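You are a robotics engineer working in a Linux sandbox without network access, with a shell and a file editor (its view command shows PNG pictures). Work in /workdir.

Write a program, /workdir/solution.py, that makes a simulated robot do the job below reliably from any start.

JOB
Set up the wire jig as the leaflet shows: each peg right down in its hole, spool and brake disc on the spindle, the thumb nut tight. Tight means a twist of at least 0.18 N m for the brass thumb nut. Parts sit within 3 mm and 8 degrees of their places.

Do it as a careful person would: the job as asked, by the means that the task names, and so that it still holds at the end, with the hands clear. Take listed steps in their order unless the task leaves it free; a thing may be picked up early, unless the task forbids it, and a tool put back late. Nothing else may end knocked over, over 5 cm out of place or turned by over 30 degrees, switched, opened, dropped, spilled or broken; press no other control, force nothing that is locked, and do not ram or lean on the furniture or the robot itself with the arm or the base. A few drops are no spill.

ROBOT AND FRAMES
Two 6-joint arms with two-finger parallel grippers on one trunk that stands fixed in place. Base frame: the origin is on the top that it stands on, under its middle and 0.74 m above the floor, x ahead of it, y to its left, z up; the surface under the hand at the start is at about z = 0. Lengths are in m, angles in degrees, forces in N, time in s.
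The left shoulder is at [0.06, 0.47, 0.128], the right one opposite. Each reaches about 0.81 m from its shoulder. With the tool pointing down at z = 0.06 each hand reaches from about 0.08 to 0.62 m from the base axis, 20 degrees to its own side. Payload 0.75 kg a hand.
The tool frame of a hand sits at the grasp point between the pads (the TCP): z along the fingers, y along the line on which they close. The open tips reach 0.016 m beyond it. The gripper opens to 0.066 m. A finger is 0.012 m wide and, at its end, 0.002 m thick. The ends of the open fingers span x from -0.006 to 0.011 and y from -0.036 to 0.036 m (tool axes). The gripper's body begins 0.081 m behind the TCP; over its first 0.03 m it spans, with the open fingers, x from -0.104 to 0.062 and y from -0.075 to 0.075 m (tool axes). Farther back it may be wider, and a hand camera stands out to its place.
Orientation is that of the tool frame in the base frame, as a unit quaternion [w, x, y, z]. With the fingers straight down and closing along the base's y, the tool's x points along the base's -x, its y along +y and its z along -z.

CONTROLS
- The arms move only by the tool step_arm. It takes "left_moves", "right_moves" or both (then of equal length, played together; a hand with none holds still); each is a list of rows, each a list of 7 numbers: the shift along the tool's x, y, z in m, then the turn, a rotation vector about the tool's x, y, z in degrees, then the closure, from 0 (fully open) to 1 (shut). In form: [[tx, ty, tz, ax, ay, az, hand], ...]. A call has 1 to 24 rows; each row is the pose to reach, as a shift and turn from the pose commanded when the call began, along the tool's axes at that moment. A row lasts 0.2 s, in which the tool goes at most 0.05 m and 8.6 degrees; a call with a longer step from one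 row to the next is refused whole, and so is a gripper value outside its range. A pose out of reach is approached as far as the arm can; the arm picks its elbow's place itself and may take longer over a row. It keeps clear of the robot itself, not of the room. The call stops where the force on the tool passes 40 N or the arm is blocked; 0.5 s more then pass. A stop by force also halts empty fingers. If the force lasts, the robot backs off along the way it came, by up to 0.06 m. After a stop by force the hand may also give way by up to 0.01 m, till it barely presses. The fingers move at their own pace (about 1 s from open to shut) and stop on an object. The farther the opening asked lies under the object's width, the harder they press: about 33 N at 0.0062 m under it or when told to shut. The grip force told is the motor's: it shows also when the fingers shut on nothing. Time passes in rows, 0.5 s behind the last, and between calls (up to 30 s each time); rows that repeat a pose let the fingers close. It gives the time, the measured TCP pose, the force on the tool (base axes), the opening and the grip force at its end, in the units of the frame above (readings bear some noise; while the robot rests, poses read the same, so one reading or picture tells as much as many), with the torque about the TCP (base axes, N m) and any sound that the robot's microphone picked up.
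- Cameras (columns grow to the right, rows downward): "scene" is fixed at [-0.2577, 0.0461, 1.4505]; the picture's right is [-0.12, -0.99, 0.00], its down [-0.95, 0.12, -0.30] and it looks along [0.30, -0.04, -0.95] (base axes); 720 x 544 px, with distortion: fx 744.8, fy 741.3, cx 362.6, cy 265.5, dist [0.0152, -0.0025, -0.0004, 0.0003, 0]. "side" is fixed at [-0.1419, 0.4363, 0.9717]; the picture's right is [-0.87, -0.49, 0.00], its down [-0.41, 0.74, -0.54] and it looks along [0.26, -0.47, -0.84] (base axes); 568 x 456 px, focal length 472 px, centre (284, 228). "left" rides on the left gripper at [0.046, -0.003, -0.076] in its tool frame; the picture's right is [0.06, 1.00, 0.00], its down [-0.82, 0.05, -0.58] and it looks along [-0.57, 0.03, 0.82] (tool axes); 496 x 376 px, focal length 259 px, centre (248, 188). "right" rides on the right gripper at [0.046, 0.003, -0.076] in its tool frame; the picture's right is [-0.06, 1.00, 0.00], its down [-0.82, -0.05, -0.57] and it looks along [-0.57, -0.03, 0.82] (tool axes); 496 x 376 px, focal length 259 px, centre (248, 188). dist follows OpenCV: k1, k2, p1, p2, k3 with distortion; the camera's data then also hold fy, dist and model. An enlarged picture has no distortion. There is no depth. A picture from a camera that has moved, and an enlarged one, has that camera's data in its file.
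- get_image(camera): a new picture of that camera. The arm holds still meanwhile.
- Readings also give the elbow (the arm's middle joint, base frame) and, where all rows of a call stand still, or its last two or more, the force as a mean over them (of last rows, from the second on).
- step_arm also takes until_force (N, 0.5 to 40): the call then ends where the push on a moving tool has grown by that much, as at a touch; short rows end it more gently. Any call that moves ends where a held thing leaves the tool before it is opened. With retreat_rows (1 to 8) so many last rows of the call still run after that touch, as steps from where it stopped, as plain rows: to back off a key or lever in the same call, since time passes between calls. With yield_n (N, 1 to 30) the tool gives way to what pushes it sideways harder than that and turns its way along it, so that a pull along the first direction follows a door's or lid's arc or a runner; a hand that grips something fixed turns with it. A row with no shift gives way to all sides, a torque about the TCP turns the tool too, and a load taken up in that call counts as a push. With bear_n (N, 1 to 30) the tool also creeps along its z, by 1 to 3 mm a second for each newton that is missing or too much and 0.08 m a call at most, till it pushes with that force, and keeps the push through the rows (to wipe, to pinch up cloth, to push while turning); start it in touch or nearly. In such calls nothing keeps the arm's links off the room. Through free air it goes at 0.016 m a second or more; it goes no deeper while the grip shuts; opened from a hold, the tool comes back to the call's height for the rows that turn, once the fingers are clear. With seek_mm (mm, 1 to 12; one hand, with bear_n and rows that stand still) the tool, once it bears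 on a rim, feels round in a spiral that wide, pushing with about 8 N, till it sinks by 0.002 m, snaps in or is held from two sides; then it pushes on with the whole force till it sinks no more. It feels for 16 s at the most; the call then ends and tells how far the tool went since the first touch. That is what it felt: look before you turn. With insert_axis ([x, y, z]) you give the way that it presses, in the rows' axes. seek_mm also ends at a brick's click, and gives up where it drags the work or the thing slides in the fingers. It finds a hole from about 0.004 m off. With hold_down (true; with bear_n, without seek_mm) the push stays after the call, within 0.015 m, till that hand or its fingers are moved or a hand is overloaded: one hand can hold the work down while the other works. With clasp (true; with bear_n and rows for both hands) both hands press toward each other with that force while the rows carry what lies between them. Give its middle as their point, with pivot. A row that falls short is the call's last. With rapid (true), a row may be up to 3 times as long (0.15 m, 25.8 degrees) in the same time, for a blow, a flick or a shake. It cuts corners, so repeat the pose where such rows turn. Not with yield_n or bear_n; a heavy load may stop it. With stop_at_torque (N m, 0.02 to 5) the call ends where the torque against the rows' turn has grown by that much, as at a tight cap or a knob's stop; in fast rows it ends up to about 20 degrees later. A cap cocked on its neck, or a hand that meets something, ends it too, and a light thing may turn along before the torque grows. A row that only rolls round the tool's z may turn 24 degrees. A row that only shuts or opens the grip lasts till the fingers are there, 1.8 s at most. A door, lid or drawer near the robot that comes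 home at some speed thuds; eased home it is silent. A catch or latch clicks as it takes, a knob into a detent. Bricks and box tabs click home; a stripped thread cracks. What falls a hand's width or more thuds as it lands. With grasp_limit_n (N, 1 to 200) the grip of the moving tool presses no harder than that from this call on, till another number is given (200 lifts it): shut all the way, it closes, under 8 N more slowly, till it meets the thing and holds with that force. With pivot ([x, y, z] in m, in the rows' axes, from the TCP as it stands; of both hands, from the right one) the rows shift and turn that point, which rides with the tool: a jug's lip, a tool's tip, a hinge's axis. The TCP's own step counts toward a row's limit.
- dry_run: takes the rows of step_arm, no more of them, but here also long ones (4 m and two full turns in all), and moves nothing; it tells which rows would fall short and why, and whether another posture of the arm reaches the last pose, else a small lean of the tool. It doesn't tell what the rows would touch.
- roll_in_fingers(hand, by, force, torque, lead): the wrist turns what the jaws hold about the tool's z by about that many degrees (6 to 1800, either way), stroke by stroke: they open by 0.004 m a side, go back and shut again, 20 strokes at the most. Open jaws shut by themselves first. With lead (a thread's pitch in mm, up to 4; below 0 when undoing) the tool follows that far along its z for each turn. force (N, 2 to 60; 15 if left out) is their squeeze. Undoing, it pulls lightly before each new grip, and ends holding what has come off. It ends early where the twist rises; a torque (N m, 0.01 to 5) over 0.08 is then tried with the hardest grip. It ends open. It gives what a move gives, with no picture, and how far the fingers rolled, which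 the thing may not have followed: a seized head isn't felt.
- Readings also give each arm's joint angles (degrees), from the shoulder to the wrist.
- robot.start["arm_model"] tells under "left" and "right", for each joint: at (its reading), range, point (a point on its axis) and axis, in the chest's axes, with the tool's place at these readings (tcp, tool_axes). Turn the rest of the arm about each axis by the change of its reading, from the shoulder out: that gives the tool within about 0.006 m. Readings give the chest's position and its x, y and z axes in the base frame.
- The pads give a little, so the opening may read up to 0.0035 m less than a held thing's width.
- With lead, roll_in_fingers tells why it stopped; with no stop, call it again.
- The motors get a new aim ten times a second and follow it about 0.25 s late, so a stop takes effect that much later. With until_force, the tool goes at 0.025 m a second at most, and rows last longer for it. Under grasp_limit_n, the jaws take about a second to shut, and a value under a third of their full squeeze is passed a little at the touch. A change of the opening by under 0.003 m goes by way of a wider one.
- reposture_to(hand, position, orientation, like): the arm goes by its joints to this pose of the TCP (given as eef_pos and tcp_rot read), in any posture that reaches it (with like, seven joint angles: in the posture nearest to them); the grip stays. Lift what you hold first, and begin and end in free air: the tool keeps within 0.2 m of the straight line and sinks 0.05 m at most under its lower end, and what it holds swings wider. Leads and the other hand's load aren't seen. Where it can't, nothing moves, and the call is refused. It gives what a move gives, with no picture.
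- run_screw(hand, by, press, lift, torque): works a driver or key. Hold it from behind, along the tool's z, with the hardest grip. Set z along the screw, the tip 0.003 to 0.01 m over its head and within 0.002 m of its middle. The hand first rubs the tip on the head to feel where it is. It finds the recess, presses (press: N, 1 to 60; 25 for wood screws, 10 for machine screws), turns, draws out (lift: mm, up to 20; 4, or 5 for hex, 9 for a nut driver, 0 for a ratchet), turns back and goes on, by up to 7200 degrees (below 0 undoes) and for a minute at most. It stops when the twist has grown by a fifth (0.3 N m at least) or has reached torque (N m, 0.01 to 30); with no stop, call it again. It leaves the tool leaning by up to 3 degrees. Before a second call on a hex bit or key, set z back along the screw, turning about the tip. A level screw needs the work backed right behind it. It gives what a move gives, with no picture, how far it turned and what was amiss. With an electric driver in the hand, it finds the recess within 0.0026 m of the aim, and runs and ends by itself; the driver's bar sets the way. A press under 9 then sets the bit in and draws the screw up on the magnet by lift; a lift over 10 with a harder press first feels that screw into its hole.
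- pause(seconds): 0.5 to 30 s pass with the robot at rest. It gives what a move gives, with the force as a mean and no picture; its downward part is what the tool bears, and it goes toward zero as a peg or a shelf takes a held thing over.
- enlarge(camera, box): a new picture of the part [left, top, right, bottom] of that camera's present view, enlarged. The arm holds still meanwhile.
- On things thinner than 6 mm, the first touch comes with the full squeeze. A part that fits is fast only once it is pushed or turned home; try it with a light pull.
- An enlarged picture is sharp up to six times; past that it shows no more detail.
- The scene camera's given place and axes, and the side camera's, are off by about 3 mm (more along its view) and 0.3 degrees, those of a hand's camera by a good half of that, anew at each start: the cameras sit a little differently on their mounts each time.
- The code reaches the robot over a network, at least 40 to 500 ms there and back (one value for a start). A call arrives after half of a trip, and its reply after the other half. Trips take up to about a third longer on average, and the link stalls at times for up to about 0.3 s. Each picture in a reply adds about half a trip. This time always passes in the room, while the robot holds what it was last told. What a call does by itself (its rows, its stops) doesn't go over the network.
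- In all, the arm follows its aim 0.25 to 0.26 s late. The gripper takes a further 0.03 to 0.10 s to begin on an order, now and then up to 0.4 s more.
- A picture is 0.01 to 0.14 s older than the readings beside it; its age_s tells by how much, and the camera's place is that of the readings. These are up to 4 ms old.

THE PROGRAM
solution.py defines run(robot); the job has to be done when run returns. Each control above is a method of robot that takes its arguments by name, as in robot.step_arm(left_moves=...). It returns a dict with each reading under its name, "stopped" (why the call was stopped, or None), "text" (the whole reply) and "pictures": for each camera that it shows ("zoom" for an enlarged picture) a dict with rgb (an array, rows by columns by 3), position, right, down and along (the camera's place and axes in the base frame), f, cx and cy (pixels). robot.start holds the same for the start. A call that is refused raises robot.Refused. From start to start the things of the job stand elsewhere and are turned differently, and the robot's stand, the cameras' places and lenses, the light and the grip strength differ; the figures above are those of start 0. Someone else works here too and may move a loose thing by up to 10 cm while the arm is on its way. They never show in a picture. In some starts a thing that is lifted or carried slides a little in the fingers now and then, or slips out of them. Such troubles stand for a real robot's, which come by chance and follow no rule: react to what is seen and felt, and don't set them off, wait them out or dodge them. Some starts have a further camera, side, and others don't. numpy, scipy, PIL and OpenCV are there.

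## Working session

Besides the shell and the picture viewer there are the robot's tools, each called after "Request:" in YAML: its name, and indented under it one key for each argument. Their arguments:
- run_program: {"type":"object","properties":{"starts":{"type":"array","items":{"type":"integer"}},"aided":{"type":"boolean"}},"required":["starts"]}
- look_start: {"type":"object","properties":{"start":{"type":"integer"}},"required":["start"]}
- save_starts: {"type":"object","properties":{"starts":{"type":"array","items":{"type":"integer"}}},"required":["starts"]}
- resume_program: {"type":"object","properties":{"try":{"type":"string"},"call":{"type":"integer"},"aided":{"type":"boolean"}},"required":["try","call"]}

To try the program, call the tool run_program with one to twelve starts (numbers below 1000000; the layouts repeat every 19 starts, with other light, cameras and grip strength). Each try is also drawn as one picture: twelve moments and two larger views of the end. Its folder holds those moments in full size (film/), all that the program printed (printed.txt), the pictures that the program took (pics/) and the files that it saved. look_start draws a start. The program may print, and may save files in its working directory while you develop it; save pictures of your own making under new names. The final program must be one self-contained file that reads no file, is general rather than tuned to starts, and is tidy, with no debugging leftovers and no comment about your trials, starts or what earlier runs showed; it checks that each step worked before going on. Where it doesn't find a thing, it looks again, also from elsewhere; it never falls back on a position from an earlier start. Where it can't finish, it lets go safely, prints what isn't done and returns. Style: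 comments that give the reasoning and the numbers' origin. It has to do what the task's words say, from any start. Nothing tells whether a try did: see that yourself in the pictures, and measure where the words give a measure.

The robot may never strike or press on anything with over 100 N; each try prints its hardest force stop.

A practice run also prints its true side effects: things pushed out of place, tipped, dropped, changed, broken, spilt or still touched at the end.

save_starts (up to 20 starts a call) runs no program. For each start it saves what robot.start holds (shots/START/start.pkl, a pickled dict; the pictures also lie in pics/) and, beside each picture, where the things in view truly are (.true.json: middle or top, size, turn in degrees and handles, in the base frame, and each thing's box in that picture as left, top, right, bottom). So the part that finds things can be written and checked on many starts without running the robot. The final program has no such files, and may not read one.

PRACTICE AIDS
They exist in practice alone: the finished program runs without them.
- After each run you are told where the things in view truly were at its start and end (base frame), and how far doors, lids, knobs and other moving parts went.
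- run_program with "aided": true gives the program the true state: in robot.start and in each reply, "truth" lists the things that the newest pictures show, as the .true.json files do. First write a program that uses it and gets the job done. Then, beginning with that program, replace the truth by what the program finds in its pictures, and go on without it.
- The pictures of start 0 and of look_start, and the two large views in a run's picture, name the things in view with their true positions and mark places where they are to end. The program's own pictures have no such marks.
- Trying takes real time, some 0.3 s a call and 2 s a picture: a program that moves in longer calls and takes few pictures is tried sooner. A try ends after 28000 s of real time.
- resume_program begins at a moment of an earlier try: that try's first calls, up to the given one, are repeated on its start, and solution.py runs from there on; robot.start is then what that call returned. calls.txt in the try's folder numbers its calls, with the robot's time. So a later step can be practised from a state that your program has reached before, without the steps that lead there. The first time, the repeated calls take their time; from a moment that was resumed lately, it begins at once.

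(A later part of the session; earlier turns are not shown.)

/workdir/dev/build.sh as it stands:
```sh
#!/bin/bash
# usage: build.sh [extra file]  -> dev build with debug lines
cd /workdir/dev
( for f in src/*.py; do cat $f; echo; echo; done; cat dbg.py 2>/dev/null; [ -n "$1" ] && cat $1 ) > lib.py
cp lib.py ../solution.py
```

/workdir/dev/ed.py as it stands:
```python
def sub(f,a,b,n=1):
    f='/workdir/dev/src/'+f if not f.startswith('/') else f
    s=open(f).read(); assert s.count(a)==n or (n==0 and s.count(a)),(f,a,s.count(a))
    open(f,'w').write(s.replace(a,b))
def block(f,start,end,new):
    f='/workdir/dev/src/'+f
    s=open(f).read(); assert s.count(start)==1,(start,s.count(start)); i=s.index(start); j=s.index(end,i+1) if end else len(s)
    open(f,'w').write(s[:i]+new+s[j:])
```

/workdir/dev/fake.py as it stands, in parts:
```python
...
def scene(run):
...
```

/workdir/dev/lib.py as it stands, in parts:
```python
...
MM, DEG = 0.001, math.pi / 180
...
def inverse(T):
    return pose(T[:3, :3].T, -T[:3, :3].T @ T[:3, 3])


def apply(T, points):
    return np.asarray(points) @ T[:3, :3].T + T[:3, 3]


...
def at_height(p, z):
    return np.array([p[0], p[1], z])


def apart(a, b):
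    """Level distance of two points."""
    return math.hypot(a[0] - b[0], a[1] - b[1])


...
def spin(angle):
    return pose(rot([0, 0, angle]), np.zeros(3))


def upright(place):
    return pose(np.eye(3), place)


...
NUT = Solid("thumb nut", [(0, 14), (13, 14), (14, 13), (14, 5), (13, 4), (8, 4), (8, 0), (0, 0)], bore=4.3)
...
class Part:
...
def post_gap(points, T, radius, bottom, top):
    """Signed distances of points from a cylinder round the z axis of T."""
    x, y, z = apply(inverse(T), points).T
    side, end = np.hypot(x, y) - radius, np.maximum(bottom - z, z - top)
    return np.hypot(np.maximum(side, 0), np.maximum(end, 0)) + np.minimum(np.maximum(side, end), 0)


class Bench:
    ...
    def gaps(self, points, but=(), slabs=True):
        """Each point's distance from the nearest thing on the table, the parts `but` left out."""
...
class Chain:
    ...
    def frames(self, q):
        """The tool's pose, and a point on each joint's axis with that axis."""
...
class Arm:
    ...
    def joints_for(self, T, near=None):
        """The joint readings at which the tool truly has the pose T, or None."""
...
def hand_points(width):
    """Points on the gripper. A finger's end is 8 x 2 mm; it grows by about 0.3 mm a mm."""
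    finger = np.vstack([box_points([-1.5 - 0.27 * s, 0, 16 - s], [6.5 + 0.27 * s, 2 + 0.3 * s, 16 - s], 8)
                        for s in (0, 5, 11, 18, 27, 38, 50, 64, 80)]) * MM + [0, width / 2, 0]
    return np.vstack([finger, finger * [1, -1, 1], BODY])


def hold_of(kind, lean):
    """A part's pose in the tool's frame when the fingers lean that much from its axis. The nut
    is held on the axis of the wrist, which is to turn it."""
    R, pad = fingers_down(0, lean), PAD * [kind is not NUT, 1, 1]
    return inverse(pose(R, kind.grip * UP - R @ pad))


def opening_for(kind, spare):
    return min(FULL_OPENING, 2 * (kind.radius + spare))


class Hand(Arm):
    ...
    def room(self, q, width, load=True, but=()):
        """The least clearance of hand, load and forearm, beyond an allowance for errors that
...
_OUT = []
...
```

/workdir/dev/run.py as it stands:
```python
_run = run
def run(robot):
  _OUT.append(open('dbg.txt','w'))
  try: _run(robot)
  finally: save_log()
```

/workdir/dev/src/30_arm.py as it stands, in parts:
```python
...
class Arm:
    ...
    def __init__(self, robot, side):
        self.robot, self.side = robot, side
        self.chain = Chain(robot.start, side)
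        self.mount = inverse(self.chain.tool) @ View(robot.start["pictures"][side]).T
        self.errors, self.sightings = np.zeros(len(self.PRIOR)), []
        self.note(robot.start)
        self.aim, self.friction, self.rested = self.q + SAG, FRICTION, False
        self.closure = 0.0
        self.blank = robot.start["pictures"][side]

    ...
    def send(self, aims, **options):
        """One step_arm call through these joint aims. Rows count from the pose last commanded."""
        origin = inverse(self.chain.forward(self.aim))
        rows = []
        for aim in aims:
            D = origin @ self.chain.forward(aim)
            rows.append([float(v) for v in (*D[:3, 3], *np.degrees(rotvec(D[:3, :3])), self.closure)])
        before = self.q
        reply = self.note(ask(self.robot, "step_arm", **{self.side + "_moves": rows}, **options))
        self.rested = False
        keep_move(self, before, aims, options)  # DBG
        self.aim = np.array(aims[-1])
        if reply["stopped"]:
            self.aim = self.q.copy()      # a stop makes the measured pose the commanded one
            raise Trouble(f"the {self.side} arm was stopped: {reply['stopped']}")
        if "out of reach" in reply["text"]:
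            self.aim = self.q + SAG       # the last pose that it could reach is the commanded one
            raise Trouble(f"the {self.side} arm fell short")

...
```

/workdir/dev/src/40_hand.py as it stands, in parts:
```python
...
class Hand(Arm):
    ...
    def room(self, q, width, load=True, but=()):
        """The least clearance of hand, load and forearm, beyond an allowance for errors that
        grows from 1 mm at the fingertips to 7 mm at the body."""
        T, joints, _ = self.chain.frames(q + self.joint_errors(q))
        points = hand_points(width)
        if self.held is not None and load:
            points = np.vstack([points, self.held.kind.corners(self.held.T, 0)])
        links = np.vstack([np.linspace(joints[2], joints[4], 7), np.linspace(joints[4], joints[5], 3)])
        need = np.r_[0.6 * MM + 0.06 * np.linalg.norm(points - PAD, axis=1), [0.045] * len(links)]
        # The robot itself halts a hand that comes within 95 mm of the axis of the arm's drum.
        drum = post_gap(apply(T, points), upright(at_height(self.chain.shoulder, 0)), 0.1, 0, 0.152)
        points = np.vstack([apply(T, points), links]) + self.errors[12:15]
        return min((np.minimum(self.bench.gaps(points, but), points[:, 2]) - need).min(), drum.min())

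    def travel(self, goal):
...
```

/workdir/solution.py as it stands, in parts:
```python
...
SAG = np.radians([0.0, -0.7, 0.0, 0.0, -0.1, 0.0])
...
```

```bash
cd /workdir/dev; cat src/27_bench.py src/22_solid.py src/23_edges.py
```

```text
BLOCK = Drawing([rectangle(-75, -75, 75, 75)], 6 * MM)
BLOCK_HOLES = box_points([-0.05, -0.05, 0], [0.05, 0.05, 0], 0.05)


class Part:
    def __init__(self, kind, T, score=1.0):
        self.kind, self.T, self.score = kind, T, score

    @property
    def middle(self):
        return apply(self.T, self.kind.middle)

    def overlaps(self, other):
        return apart(self.middle, other.middle) < 0.9 * (self.kind.radius + other.kind.radius)


def distinct(parts):
    """The parts by falling score, without those that overlap a better one."""
    kept = []
    for part in sorted(parts, key=lambda part: -part.score):
        if not any(map(part.overlaps, kept)):
            kept.append(part)
    return kept


def lying(kind, way, place, tilt=90 * DEG):
    """The pose of a part on the ground at `place`, tilted with its top towards `way`."""
    R = rot([0, 0, way]) @ rot([0, tilt, 0])
    lowest = (kind.profile @ [-math.sin(tilt), math.cos(tilt)]).min()
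    return pose(R, np.asarray(place) - at_height(R @ kind.middle, lowest))


def on_head(kind, place):
    return lying(kind, 0, place, math.pi)


def fallen(kind, place, ways):
    """Poses of a tipped part. The black peg is so wide that it also rests on its pin and its
    rim, which lie 11 mm apart along it and 10 mm across: at 48 degrees."""
    return [lying(kind, 2 * math.pi * k / ways, place, tilt * DEG)
            for tilt in ((90, 48) if kind is BLACK else (90,)) for k in range(ways)]


def coloured_like(view, kind, T):
    """Whether the colour at that pose fits the kind, on its upper face or half way down. The
    limits are wide: a side takes on the ground's colour, and gleams make black grey."""
    around = np.median(view.colours(apply(T, kind.middle) + (kind.radius + 15 * MM) * ring(16)).mean(1))
    for height in [kind.height / 2] + [kind.height * stands(T)] * (not tipped(T)):
        r, g, b = np.median(view.colours(apply(T, 0.65 * kind.radius * ring(16) + height * UP)), 0)
        light, grey = (r + g + b) / 3 / around, max(r, g, b) < 1.6 * min(r, g, b) + 8
        COL[:] = [r, g, b, light]  # DBG
        if {BLACK: grey and light < 1.0, SPOOL: grey and light < 1.2, OTHER_SPOOL: grey and light < 1.2,
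                WHITE: grey and light > 0.35, RED: r > 1.3 * g and b > 0.65 * g, DISC: b > 1.2 * r,
                NUT: g > 0.65 * r and (r > 1.3 * b or light > 1.0)}[kind]:
            return True
    return False


def refit(edges, kind, T, reach, turn=25 * DEG):
    """The best find of a part that rests as at the pose T, within `reach` of it."""
    score, T = edges.fit(kind.shown(T), T, [reach, reach, 0, 0, 0, turn * tipped(T)])
    return Part(kind, T, score * coloured_like(edges.view, kind, T))


def box_gap(points, T, low, high):
    """Signed distances of points from a box."""
    local = apply(inverse(T), points)
    d = np.maximum(low - local, local - high)
    return np.linalg.norm(np.maximum(d, 0), axis=1) + np.minimum(d.max(1), 0)


def post_gap(points, T, radius, bottom, top):
    """Signed distances of points from a cylinder round the z axis of T."""
    x, y, z = apply(inverse(T), points).T
    side, end = np.hypot(x, y) - radius, np.maximum(bottom - z, z - top)
    return np.hypot(np.maximum(side, 0), np.maximum(end, 0)) + np.minimum(np.maximum(side, end), 0)


class Bench:
    """What stands on the table, as far as it has been seen."""

    def __init__(self, shoulders):
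        self.jig = self.leaflet = self.block = None
        self.loose, self.fitted = [], []
        # The trunk is a foot, a pole that leans back and a head on it. Each arm stands on a
        # drum on a flat plate.
        self.posts = [rod([0, 0, 0], [0, 0, 0.05], 0.05), rod([0, 0, 0.05], [0, 0, 0.1], 0.032),
                      rod([0, 0, 0.06], [-0.14, 0, 0.54], 0.022), rod([-0.15, 0, 0.52], [-0.15, 0, 0.68], 0.028),
                      rod([-0.125, -0.058, 0.64], [-0.125, 0.058, 0.64], 0.043)]
        for shoulder in shoulders:
            self.posts += [rod(at_height(shoulder, 0), at_height(shoulder, top), radius)
                           for top, radius in ((0.17, 0.058), (0.02, 0.11))]

    @property
    def holes(self):
        return apply(self.jig, GRID)

    @property
    def spindle(self):
        return pose(np.eye(3), at_height(apply(self.jig, [SPINDLE_X, 0, 0]), COLLAR_Z))

    def slabs(self):
        """The plate, the peg block and the jig's board as boxes, the highest first."""
        slabs = []
        if self.jig is not None:
            slabs += [(self.jig, [-0.086, -0.086, -1], [0.086, 0.086, 0]),
                      (self.jig, [-0.100, -0.100, -1], [0.168, 0.092, BOARD_Z - PLATE_Z])]
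        if self.block is not None:
            slabs.insert(1, (self.block, [-BLOCK_HALF, -BLOCK_HALF, -1], [BLOCK_HALF, BLOCK_HALF, 0]))
        return slabs

    def gaps(self, points, but=(), slabs=True):
        """Each point's distance from the nearest thing on the table, the parts `but` left out."""
        gaps = [box_gap(points, *slab) for slab in self.slabs() if slabs]
        gaps += [post_gap(points, *post) for post in self.posts]
        gaps += [post_gap(points, part.T, part.kind.radius, part.kind.tip[2], part.kind.height)
                 for part in self.loose + self.fitted if part not in but]
        if self.jig is not None:
            gaps.append(post_gap(points, self.spindle, 0.005, 0, SPINDLE.height))
        if self.leaflet is not None:
            gaps.append(box_gap(points, self.leaflet, [-0.215, -0.01, -0.2], [0.215, 0.3, 0.004]))
        return np.min(gaps, axis=0)

    def level(self, place):
        """The height of the ground there."""
        for frame, low, high in self.slabs():
            if box_gap(at_height(place, 0)[None], frame, low, high)[0] < 0:
                return round(frame[2, 3] + high[2], 3)
        return 0.0

    def rest(self, view, kind, T):
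        """A pose found on the table's level, moved along the line of sight onto what is there.
        A peg stands in a hole only, so one that isn't on the plate is in the block."""
        middle = apply(T, kind.middle)
        pixel = view.project(middle)
        level = self.level(view.on_level(pixel, middle[2] + BLOCK_Z))
        if kind in PEGS and stands(T):
            level = max(level, BLOCK_Z)
        return shifted(T, view.on_level(pixel, middle[2] + level) - middle)

    def clearings(self, near):
        """Places on the table to set a part down, the roomiest first; 9 cm is room enough."""
        spots = box_points([0.14, -0.34, 0], [0.44, 0.34, 0], 0.04)
        room = np.minimum(self.gaps(spots), 0.09) - 0.1 * np.linalg.norm(spots - near, axis=1)
        return spots[np.argsort(-room)]

    def veil(self, plan, arms):
        """Mark what the robot and the leaflet hide in a view from above."""
        for T, radius, bottom, top in self.posts + arms:
            plan.hide(apply(T, np.vstack([radius * ring(12) + z * UP for z in np.linspace(bottom, top, 8)])))
        if self.leaflet is not None:
            plan.hide(apply(self.leaflet, box_points([-0.21, 0, 0], [0.21, 0.297, 0], 0.05)))
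        return plan

    def open_ground(self, plan):
        """The pixels of a view from above in which a loose part might show."""
        mask = 1 - plan.hidden
        taken = [(part.middle, part.kind.radius) for part in self.fitted] + [(self.spindle[:3, 3], 0.012)]
        for place, radius in taken:
            cv2.circle(mask, [int(v) for v in plan.project(place)], int(radius * plan.f[0] / plan.eye[2]), 0, -1)
        return mask > 0

    def spot_block(self, edges):
        """The peg block's pose, or None. Pegs in its 3 x 3 holes speak for a find."""
        poses = [pose(rot([0, 0, k * 2 * DEG]), BLOCK_Z * UP) for k in range(45)]
        pegs = np.array([part.middle for part in self.loose if part.kind in PEGS])
        best, top = None, 0.56
        for T in edges.search(BLOCK, poses, self.open_ground(edges.view), 4):
            score, T = edges.fit(BLOCK, T, [3 * MM, 3 * MM, 0, 0, 0, 2 * DEG])
            score += 0.05 * len(match(apply(T, BLOCK_HOLES), pegs, 4 * MM)[0])
            dbg('block', score, T[:3, 3] * 1e3)  # DBG
            if score > top and apart(T[:3, 3], self.jig[:3, 3]) > 2 * BLOCK_HALF:
                best, top = T, score
        return best

    def spot(self, edges, kind, poses):
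        """The parts of a kind that a view from above seems to show in one of these poses. Seen
        askew, a part's foot may be taken for its top, hence the reach of the second fit."""
        places = edges.search(kind.shown(poses[0]), poses, self.open_ground(edges.view), 14)
        parts = [refit(edges, kind, self.rest(edges.view, kind, T), 0.5 * kind.height, 15 * DEG) for T in places]
        return [part for part in parts if part.score > WORTH_A_LOOK and not any(map(part.overlaps, self.fitted))]

    def lacking(self, wanted, least):
        """The kinds of which fewer are listed, with that score at least, than `wanted` has."""
        return [kind for kind in dict.fromkeys(wanted)
                if sum(part.kind is kind and part.score > least for part in self.loose) < wanted.count(kind)]

    def take_in(self, plan, wanted, elusive=()):
        """List the loose things that a view from above shows. `wanted` has the kind of each part
        still to be fitted. Fallen ones are sought where too few stand, and of `elusive` kinds."""
        edges = Edges(plan, blur=1.0)
        for kind in dict.fromkeys(wanted + [OTHER_SPOOL] * (SPOOL in wanted)):
            self.loose = distinct(self.loose + self.spot(edges, kind, [np.eye(4)]))
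        block = self.spot_block(edges)
        self.block = self.block if block is None else block
        for kind in dict.fromkeys([*self.lacking(wanted, SURE), *elusive]):
            found = self.spot(edges, kind, fallen(kind, np.zeros(3), 24))
            self.loose = distinct(self.loose + found + self.spot(edges, kind, [on_head(kind, np.zeros(3))]))
        dbg('loose', *[f'{p.kind.name[:3]}{p.score:.2f}({p.middle[0]*1e3:.0f},{p.middle[1]*1e3:.0f},{p.T[2,2]:.0f})' for p in self.loose])  # DBG

    def correct(self, part, seen):
        """Replace an entry by what was seen from close by, if anything. The block and its other
        pegs were listed from the same far view as a peg in it, so they are as far off."""
        self.loose.remove(part)
        if seen is None:
            return
        if self.level(part.middle) == BLOCK_Z and all(stands(T) and abs(T[2, 3] - BLOCK_Z) < MM for T in (part.T, seen.T)):
            shift = at_height(seen.middle - part.middle, 0)
            for other in self.loose:
                other.T = shifted(other.T, shift * (self.level(other.middle) == BLOCK_Z))
            self.block = shifted(self.block, shift)
        self.loose = [other for other in self.loose if not other.overlaps(seen)] + [seen]

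    def identify(self, edges, part, reach):
        """The part as a close view shows it near its listed place, or None. A far view doesn't
        tell which way up a peg or nut is, whether a peg is in a hole or balanced on its pin (it
        looks 6 % larger then), or on which side of a step a part is, so all of these are tried.
        In deep shade a weak find will do, if it is just where a clear one was listed."""
        kind, poses = part.kind, [part.T]
        levels = {self.level(place) for place in part.middle + 0.5 * reach * ring(6)}
        grounds = [at_height(part.middle, z) for z in levels]
        for ground in grounds:
            poses.append(upright(ground - kind.tip))
            if kind in (*PEGS, NUT):
                poses.append(on_head(kind, ground))
            if kind in PEGS and ground[2] > BOARD_Z + MM:
                poses.append(upright(ground))
        finds = [refit(edges, kind, T, reach) for T in poses]
        if max(find.score for find in finds) < SURE or tipped(part.T):
            finds += [refit(edges, kind, T, reach) for ground in grounds for T in fallen(kind, ground, 8)]
        for find in finds:
            find.score *= not any(map(find.overlaps, self.fitted))
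        best = max(finds, key=lambda find: find.score + 0.04 * (find is finds[0]))
        dbg('identify', kind.name, np.array([f.score for f in finds]), (best.middle - part.middle) * 1e3, best.T[2, 2], best.T[2, 3] * 1e3)  # DBG
        confirmed = part.score > LIKELY and best is finds[0] and apart(best.middle, part.middle) < 3 * MM
        return best if best.score > (WORTH_A_LOOK if confirmed else LIKELY) else None
class Solid:
    """A turned part. Its profile, as (radius, height) in mm, runs from the middle of the top
    face down the outside; height 0 is the face that it rests on. `bore` is the radius of the
    hole's mouth in the top face, `grip` the height at which the pads take it."""

    def __init__(self, name, profile, bore=0.0, grip=9):
        self.name, self.profile, self.bore, self.grip = name, np.array(profile) * MM, bore * MM, grip * MM
        self.radius, self.height = self.profile.max(0)
        self.tip = np.array([0, 0, self.profile[-1, 1]])
        self.middle, self.span = UP * self.height / 2, self.height / 2
        self.head = Solid(name, [*profile[:4], (0, 0)]) if self.tip[2] < 0 else self

    def shown(self, T):
        """What shows of the part at rest: a standing peg has its pin in a hole."""
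        return self.head if stands(T) else self

    def corners(self, T, margin):
        r = self.radius + margin
        return apply(T, [[x, y, z] for x in (-r, r) for y in (-r, r)
                         for z in (self.tip[2] - margin, self.height + margin)])

    def outline(self, eye):
        """Points on the edges that show from `eye`, and the edges' directions (own frame)."""
        steps = np.diff(self.profile, axis=0)
        normals = np.c_[-steps[:, 1], steps[:, 0]]
        points, tangents = [], []
        rims = [(*self.profile[k], normals[k - 1:k + 1]) for k in range(1, len(steps))]
        if self.bore:
            rims += [(self.bore, self.height, normals[:1]), (self.bore, 0, normals[-1:])]
        for r, z, faces in rims:
            a = np.linspace(0, 2 * math.pi, int(12 + r / (0.5 * MM)), endpoint=False)
            out = np.c_[np.cos(a), np.sin(a), 0 * a]
            facing = faces[:, :1] * (out @ eye - r) + faces[:, 1:] * (eye[2] - z) > 0
            points += list((r * out + z * UP)[facing.any(0)])
            tangents += list(np.cross(UP, out)[facing.any(0)])
        level = math.hypot(*eye[:2])
        for (r, z), (dr, dz) in zip(self.profile, steps):
            if dr == 0 and dz < -4 * MM and level > r:      # a long side: its two flanks show
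                for sign in (1, -1):
                    out = heading(math.atan2(eye[1], eye[0]) + sign * math.acos(r / level))
                    heights = np.arange(z - MM, z + dz, -2 * MM)
                    points += [r * out + h * UP for h in heights]
                    tangents += [UP] * len(heights)
        points, clear = np.array(points), np.ones(len(points), bool)
        slices = np.vstack([self.profile[:-1] + steps * k / 8 for k in range(8)])
        for r, z in slices:     # another slice of the part may lie between a point and the eye
            t = (z - points[:, 2]) / (eye[2] - points[:, 2])
            crossing = points + t[:, None] * (eye - points)
            clear &= (t < 1e-3) | (t > 1) | (np.hypot(*crossing[:, :2].T) > r - 0.1 * MM)
        return points[clear], np.array(tangents)[clear]


class Drawing:
    """Flat polygons, with their corners in mm, to be fitted like a Solid."""

    def __init__(self, polygons, spacing):
        self.points, self.tangents = [], []
        for polygon in polygons:
            corners = np.c_[polygon, np.zeros(len(polygon))] * MM
            for a, b in zip(corners, np.roll(corners, -1, axis=0)):
                n = round(np.linalg.norm(b - a) / spacing)
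                self.points += [a + (b - a) * (k + 0.5) / n for k in range(n)]
                self.tangents += [unit(b - a)] * n
        self.points, self.tangents = np.array(self.points), np.array(self.tangents)
        self.middle, self.span = self.points.mean(0), self.points.std(0).max()

    def outline(self, eye):
        return self.points, self.tangents


def rectangle(left, bottom, right, top):
    return [(left, bottom), (right, bottom), (right, top), (left, top)]


def peg(name, radius):
    return Solid(name, [(0, 18), (radius - 1, 18), (radius, 16.9), (radius, 0), (2.8, 0), (2.8, -10), (2, -11), (0, -11)])


BLACK, RED, WHITE = peg("black peg", 12), peg("red peg", 9), peg("white peg", 6)
SPOOL = Solid("spool", [(0, 26), (28, 26), (28, 23), (26.5, 23), (26.5, 3), (28, 3), (28, 0), (0, 0)], bore=4.3, grip=15)
OTHER_SPOOL = Solid("spare spool", [(0, 26), (30, 26), (30, 23), (28, 23), (28, 3), (30, 3), (30, 0), (0, 0)], bore=4.3)
DISC = Solid("brake disc", [(0, 10), (17, 10), (18, 8.9), (18, 0), (0, 0)], bore=5.4, grip=7.5)
NUT = Solid("thumb nut", [(0, 14), (13, 14), (14, 13), (14, 5), (13, 4), (8, 4), (8, 0), (0, 0)], bore=4.3)
SPINDLE = Solid("spindle", [(0, 52), (4, 52), (4, 0), (0, 0)])
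PEGS = (BLACK, RED, WHITE)
class Edges:
    """For each pixel of a view and each of 12 directions, how far the next edge of that
    direction is (directional chamfer matching). Steps of log brightness count, as they are
    the same in light and shade."""

    def __init__(self, view, blur=1.2):
        self.view, self.slack = view, 2 * blur
        soft = np.log(cv2.GaussianBlur(view.rgb.astype(np.float32), (0, 0), blur) + DARK)
        gx, gy = (cv2.Sobel(soft, cv2.CV_32F, *d, scale=0.125) for d in ((1, 0), (0, 1)))
        xx, yy, xy = (gx * gx).mean(2), (gy * gy).mean(2), (gx * gy).mean(2)
        angle = 0.5 * np.arctan2(2 * xy, xx - yy)
        strength = np.sqrt(0.5 * (xx + yy + np.hypot(xx - yy, 2 * xy)))
        # An edge is a ridge of the gradient that stands out from the grain round it.
        coarse = np.clip(strength[::3, ::3] * 5000, 0, 255).astype(np.uint8)
        grain = cv2.resize(cv2.medianBlur(coarse, 15), tuple(view.size)) / 5000
        edge = strength > np.maximum(OVER_GRAIN * grain, FAINTEST_EDGE / blur)
        edge &= cv2.dilate(view.hidden, np.ones((7, 7), np.uint8)) == 0
        normal = np.stack([np.cos(angle), np.sin(angle)], -1)
        for sign in (1, -1):
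            edge &= strength >= view.sample(view.pixels() + sign * normal, strength)
        self.far = np.empty((12, *edge.shape), np.float32)
        for k in range(12):     # a doubled angle is the same for both senses of an edge
            others = ~edge | (np.abs(wrap(2 * angle - k * math.pi / 6)) > 40 * DEG)
            self.far[k] = cv2.distanceTransform(others.astype(np.uint8), cv2.DIST_L2, 3)

    def trace(self, shape, T):
        """The shape's edge points that show in the pose T, and their directions' numbers."""
        points, tangents = shape.outline(apply(inverse(T), self.view.eye))
        uv = self.view.project(apply(T, points))
        du, dv = (self.view.project(apply(T, points + 0.1 * MM * tangents)) - uv).T
        # A rim seen edge-on crowds its points; one to each 1.5 mm of the picture is kept.
        _, kept = np.unique((uv / (15 * np.hypot(du, dv).max())).round(), axis=0, return_index=True)
        return points[kept], np.round(np.arctan2(du, -dv)[kept] / math.pi * 12).astype(int) % 12

    def fit(self, shape, T, reach, axes=np.eye(3)):
        """(score from 0 to 1, pose) of the shape's best pose near T. `reach` gives how far it
        may be shifted along, and turned about, the columns of `axes`. A random search that
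        narrows round its best finds."""
        view, dice = self.view, np.random.default_rng(0)
        reach, middle = np.asarray(reach, float), apply(T, shape.middle)
        stray = (reach[:3].max() + reach[3:].max() * shape.span) * view.f[0] / np.linalg.norm(middle - view.eye)
        best, found = np.zeros((1, 6)), T
        for level in range(7):
            points, ways = self.trace(shape, found)
            width, count = (0.4 * 0.5 ** level, 40) if level else (1, int(np.clip(stray ** 2, 200, 3000)))
            tries = best[:, None] + width * dice.uniform(-1, 1, (len(best), count, 6))
            tries = np.vstack([best, tries.reshape(-1, 6)]).clip(-1, 1)
            R = Rotation.from_rotvec((tries[:, 3:] * reach[3:]) @ axes.T).as_matrix()
            shift = middle + (tries[:, :3] * reach[:3]) @ axes.T
            uv = view.project((apply(T, points) - middle) @ R.transpose(0, 2, 1) + shift[:, None])
            j, i = np.moveaxis(np.clip(uv, 0, view.size - 1).round().astype(int), -1, 0)
            shows = view.shows(uv)
            near = np.clip(1 - self.far[ways, i, j] / max(self.slack, 0.15 * width * stray), 0, 1)
            score = (near * shows).sum(1) / np.maximum(shows.sum(1), 0.7 * len(points))
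            order = np.argsort(0.01 * (tries ** 2 * (reach > 0)).sum(1) - score)[:20]
            best, k = tries[order], order[0]
            found = pose(R[k] @ T[:3, :3], R[k] @ (T[:3, 3] - middle) + shift[k])
        # A straight edge matches much of a small shape, so its worst direction counts as well.
        weights = np.cos((ways - np.arange(12)[:, None]) * math.pi / 12) ** 4 * shows[k]
        return math.sqrt(score[k] * (weights @ near[k] / (weights.sum(1) + 1e-6)).min()), found

    def search(self, shape, poses, allowed, most):
        """In a view from above: the best places for the shape, turned and raised as in one of
        `poses`, where the mask `allowed` is set."""
        view = self.view
        near = [cv2.convertScaleAbs(np.clip(1 - far / (1.25 * self.slack), 0, 1), alpha=255) for far in self.far]
        (w, h), best, which = view.size, np.zeros(allowed.shape, np.float32), np.zeros(allowed.shape, np.uint8)
        for k, T in enumerate(poses):
            T = shifted(T, at_height(view.eye - apply(T, shape.middle), 0))     # right under the camera
            points, ways = self.trace(shape, T)
            offsets = (view.project(apply(T, points)) - view.c).round().astype(int)
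            marks = np.unique(np.c_[offsets, ways], axis=0)
            # Edges along the shape and across it are summed apart, and both must be there.
            across = (marks[:, 2] - np.bincount(marks[:, 2]).argmax() + 3) % 12 // 6
            total = np.zeros((2, h, w), np.uint16)
            for (dx, dy, way), group in zip(marks, across):
                total[group, max(-dy, 0):h - max(dy, 0), max(-dx, 0):w - max(dx, 0)] += \
                    near[way][max(dy, 0):h - max(-dy, 0), max(dx, 0):w - max(-dx, 0)]
            score = total.prod(0, dtype=np.float32) / np.float32(np.bincount(across).prod())
            which[score > best] = k
            best = np.maximum(best, score)
        best[~allowed], found = 0, []
        for _ in range(most):
            _, top, _, (j, i) = cv2.minMaxLoc(best)
            if top > 0:
                T = poses[which[i, j]]
                middle = apply(T, shape.middle)
                found.append(shifted(T, view.on_level([j, i], middle[2]) - middle))
                cv2.circle(best, (j, i), int(np.abs(offsets).max()), 0, -1)
        return found
```

```bash
cd /workdir/dev; python3 - <<'E'
from ed import *
sub('40_hand.py','''        # The robot itself halts a hand that comes within 95 mm of the axis of the arm's drum.
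        drum = post_gap(apply(T, points), upright(at_height(self.chain.shoulder, 0)), 0.1, 0, 0.152)
        points = np.vstack([apply(T, points), links]) + self.errors[12:15]
        return min((np.minimum(self.bench.gaps(points, but), points[:, 2]) - need).min(), drum.min())
''','''        # The robot itself halts a hand 3 to 4 cm from the drum that the arm stands on.
        foot = upright(at_height(self.chain.shoulder, 0))
        drum = min(post_gap(apply(T, points), foot, radius, 0, top).min() for radius, top in ((0.089, 0.15), (0.1, 0.118)))
        points = np.vstack([apply(T, points), links]) + self.errors[12:15]
        return min((np.minimum(self.bench.gaps(points, but), points[:, 2]) - need).min(), drum)
''')
E
./build.sh run.py; python3 b9.py 020_start193 020_start191 019_start54 020_start204 019_start7
```

```text
020_start193 l0.0/-0 l0.5/8 l0.0/-0 l0.7/8 l0.0/-0 l0.2/-0 l0.0/-0 l0.1/-0 l0.1/-0 r0.0/-0 r0.4/-0 r0.4/-8*
020_start191 l0.1/-0 l0.0/-0 l0.1/-0 l0.4/8 l0.1/-0 l0.1/-0 l0.0/-0 l0.0/-0 l0.0/-0 r0.6/-8 r0.4/-0 r0.1/-0
019_start54 l0.0/-0 l0.0/-0 l0.0/-0 l0.3/-0 l0.1/-0 l0.0/-0 l0.0/-0 l0.0/-0 l0.1/-0 r0.0/-0 r2.3/-16 r0.1/-0
020_start204 l0.0/-0 l0.1/-0 l0.0/-0 l0.0/-0 l0.1/-0 l0.0/-0 l0.0/-0 l0.0/-0 l0.0/-0 r0.0/-0 r0.4/-0 r0.0/-0
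019_start7 l0.1/-0 l0.0/-0 l0.0/-0 l0.0/-0 l0.1/-0 l0.1/-0 l0.0/-0 l0.0/-0 l0.0/-0 r0.0/-0 r0.4/-0 r0.0/-0
```

```bash
cd /workdir/dev; cat fake.py; cat > b11.py <<'E'
from fake import *
lib._OUT.append(open('/dev/null','w'))
J,B,th=scene('020_start193')
t=[t for t in th if 'nut' in t['name']][0]; print(t['centre'])
h=J.hands[1]
part=Part(NUT,upright(at_height(t['centre'],0))); B.loose=[part]
hold=hold_of(NUT,0)
for k in range(24):
    tool=part.T@spin(k*15*DEG)@inverse(hold); q=h.joints_for(tool)
    if q is None: print(k,None); continue
    T,j,_=h.chain.frames(q); P=apply(T,hand_points(opening_for(NUT,8*MM)))
    out=[]
    for r,top in((.089,.15),(.1,.118)):
        d=post_gap(P,upright(at_height(h.chain.shoulder,0)),r,0,top); i=d.argmin(); out+=[d[i],apart(P[i],h.chain.shoulder),P[i,2],*hand_points(.04)[i]]
    print(k,(np.array(out)*1e3).round(),round(h.room(q,opening_for(NUT,8*MM),False,[part])*1e3,1), (q/DEG).round())
E
python3 b11.py; grep -n "plan right thumb" ../runs/020_start193/dbg.txt
```

```text
from dv import *
import json,glob,lib
class R: pass
def job_at(s,done=True):
    r=R(); r.start=pickle.load(open(f'/workdir/shots/{s}/start.pkl','rb')); J=Job(r); B=J.bench
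    th=json.load(open(glob.glob(f'/workdir/shots/{s}/pics/*scene.true.json')[0]))['things']
    B.leaflet=find_leaflet(J.fixed['scene'])
    if B.leaflet is None: B.leaflet=find_leaflet(J.fixed['side'])
    return J,B,th
import re,os
def scene(run):
    s=int(run.split('start')[1])%19; J,B,th=job_at(s)
    l=[l for l in open(f'/workdir/runs/{run}/dbg.txt') if l.startswith('jig')][-1]
    n=[float(v) for v in re.findall(r'-?\d+\.?\d*',l)]; B.jig=pose(rot([0,0,n[-1]*DEG]),np.array(n[-4:-1])*MM)
    b=[t for t in th if t['name']=='peg block'][0]; B.block=pose(rot([0,0,b['yaw']*DEG]),at_height(b['centre'],BLOCK_Z))
    pat={16:BLACK,18:BLACK,10:RED,14:RED,2:RED,22:WHITE,12:WHITE,6:WHITE,8:WHITE}
    J.steps=[Part(k,upright(B.holes[h])) for h,k in pat.items()]; z=COLLAR_Z
    for k in (SPOOL,DISC,NUT): J.steps.append(Part(k,upright(at_height(B.spindle[:3,3],z)))); z+=k.height
    return J,B,th
[0.208, -0.432, 0.007]
0 [  1.  90.  93.  62. -12. -72. -10.  90.  93.  62. -12. -72.] -10.0 [ 14. -23. 157.   0.  47.  14.]
1 [  2.  91.  93.  62.   0. -72.  -9.  91.  93.  62.   0. -72.] -9.1 [ 14. -23. 157.  -0.  47.  -1.]
2 [  1.  90.  93.  62.  12. -72. -10.  90.  93.  62.  12. -72.] -9.9 [ 14. -23. 157.  -0.  47. -16.]
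3 [   7.   96.  121.   62.   12. -100.   -4.   96.  107.   62.   12.  -86.] -4.2 [ 14. -23. 157.  -0.  47. -31.]
4 [ -5.  84. 102.  30.  75. -81. -16.  84. 102.  30.  75. -81.] -15.7 [ 14. -23. 157.  -0.  47. -46.]
5 [ -15.   74.  132.   30.   75. -111.  -16.   74.  102.   30.   75.  -81.] -16.0 [ 14. -23. 157.  -0.  47. -61.]
6 [ -15.   74.  132.   30.   75. -111.  -16.   74.  102.   30.   75.  -81.] -16.0 [ 14. -23. 157.  -0.  47. -76.]
7 [ -11.   78.  132.    0.   75. -111.  -16.   80.  102.   15.   75.  -81.] -16.0 [ 14. -23. 157.  -0.  47. -91.]
8 [ -16.   73.  132.  -30.   75. -111.  -16.   83.  102.    0.   75.  -81.] -16.0 [  14.  -23.  157.   -0.   47. -106.]
9 [ -15.   74.  132.  -30.   75. -111.  -16.   74.  102.  -30.   75.  -81.] -16.0 [  14.  -23.  157.   -0.   46. -121.]
10 [  -7.   82.  132. -112.   25. -111.  -15.   85.  102.  -30.   75.  -81.] -14.6 [  14.  -23.  157.   -0.   46. -136.]
11 [ -34.   54.  116. -112.   25.  -95.   -2.   95.  116.  -96.  -12.  -95.] -34.0 [  14.  -23.  157.   -0.   46. -151.]
12 [ -34.   52.  116. -112.    0.  -95.   -2.   93.  116.  -80.  -25.  -95.] -34.0 [  14.  -23.  157.   -0.   46. -166.]
13 None
14 [-34.  54. 116. -96. -25. -95.  -2.  85. 116. -64. -25. -95.] -34.0 [ 14. -23. 157.   0.  46. 164.]
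15 [ -33.   56.  116. -112.  -25.  -95.   -2.   86.  116.  -64.  -25.  -95.] -32.7 [ 14. -23. 157.   0.  46. 149.]
16 [  -5.   84.  132.  -30.  -75. -111.  -16.   84.  102.  -30.  -75.  -81.] -15.7 [ 14. -23. 157.   0.  46. 134.]
17 [-15.  74. 102. -30. -75. -81. -16.  84. 102. -15. -75. -81.] -16.0 [ 14. -23. 157.   0.  46. 119.]
18 [-15.  74. 102. -30. -75. -81. -16.  82. 102.   0. -75. -81.] -16.0 [ 14. -23. 157.   0.  46. 104.]
19 [-11.  78. 102.   0. -75. -81. -16.  83. 102.  30. -75. -81.] -16.0 [ 14. -23. 157.   0.  47.  89.]
20 [-16.  73. 102.  30. -75. -81. -16.  73. 102.  30. -75. -81.] -16.0 [ 14. -23. 157.   0.  47.  74.]
21 [-15.  74. 102.  30. -75. -81. -16.  74. 102.  30. -75. -81.] -16.0 [ 14. -23. 157.   0.  47.  59.]
22 [ -4.  85. 102.  30. -75. -81. -15.  85. 102.  30. -75. -81.] -14.6 [ 14. -23. 157.   0.  47.  44.]
23 [  6.  95.  93.  62. -12. -72.  -5.  95.  93.  62. -12. -72.] -4.8 [ 14. -23. 157.   0.  47.  29.]
202:plan right thumb nut 0.02 -0.00
```

```bash
cd /workdir/dev; python3 - <<'E'
from ed import *
sub('40_hand.py','''        # The robot itself halts a hand 3 to 4 cm from the drum that the arm stands on.
        foot = upright(at_height(self.chain.shoulder, 0))
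        drum = min(post_gap(apply(T, points), foot, radius, 0, top).min() for radius, top in ((0.089, 0.15), (0.1, 0.118)))
''','''        # The robot itself halts a hand 3 to 4 cm from the arm's drum; once it has, the larger figure counts.
        foot = upright(at_height(self.chain.shoulder, 0))
        drum = post_gap(apply(T, points), foot, 0.1 if self.halted else 0.086, 0, 0.15).min()
''')
sub('30_arm.py','''        self.closure = 0.0
        self.blank''','''        self.closure, self.halted = 0.0, False
        self.blank''')
sub('30_arm.py','''            self.aim = self.q + SAG       # the last pose that it could reach is the commanded one
''','''            self.aim, self.halted = self.q + SAG, True      # the last pose that it reached is the commanded one
''')
E
./build.sh run.py; python3 b9.py 020_start193 020_start191 019_start54 020_start204 019_start7; python3 -m pyflakes ../solution.py 2>&1 | head
```

```text
020_start193 l0.0/-0 l0.5/8 l0.0/-0 l0.7/8 l0.0/-0 l0.2/-0 l0.0/-0 l0.1/-0 l0.1/-0 r0.0/-0 r0.4/-0 r0.0/-0
020_start191 l0.1/-0 l0.0/-0 l0.1/-0 l0.4/8 l0.1/-0 l0.1/-0 l0.0/-0 l0.0/-0 l0.0/-0 r0.0/-0 r0.4/-0 r0.1/-0
019_start54 l0.0/-0 l0.0/-0 l0.0/-0 l0.3/-0 l0.1/-0 l0.0/-0 l0.0/-0 l0.0/-0 l0.1/-0 r0.0/-0 r2.3/-16 r0.1/-0
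020_start204 l0.0/-0 l0.1/-0 l0.0/-0 l0.0/-0 l0.1/-0 l0.0/-0 l0.0/-0 l0.0/-0 l0.0/-0 r0.0/-0 r0.4/-0 r0.0/-0
019_start7 l0.1/-0 l0.0/-0 l0.0/-0 l0.0/-0 l0.1/-0 l0.1/-0 l0.0/-0 l0.0/-0 l0.0/-0 r0.0/-0 r0.4/-0 r0.0/-0
python3.13: No module named pyflakes
```

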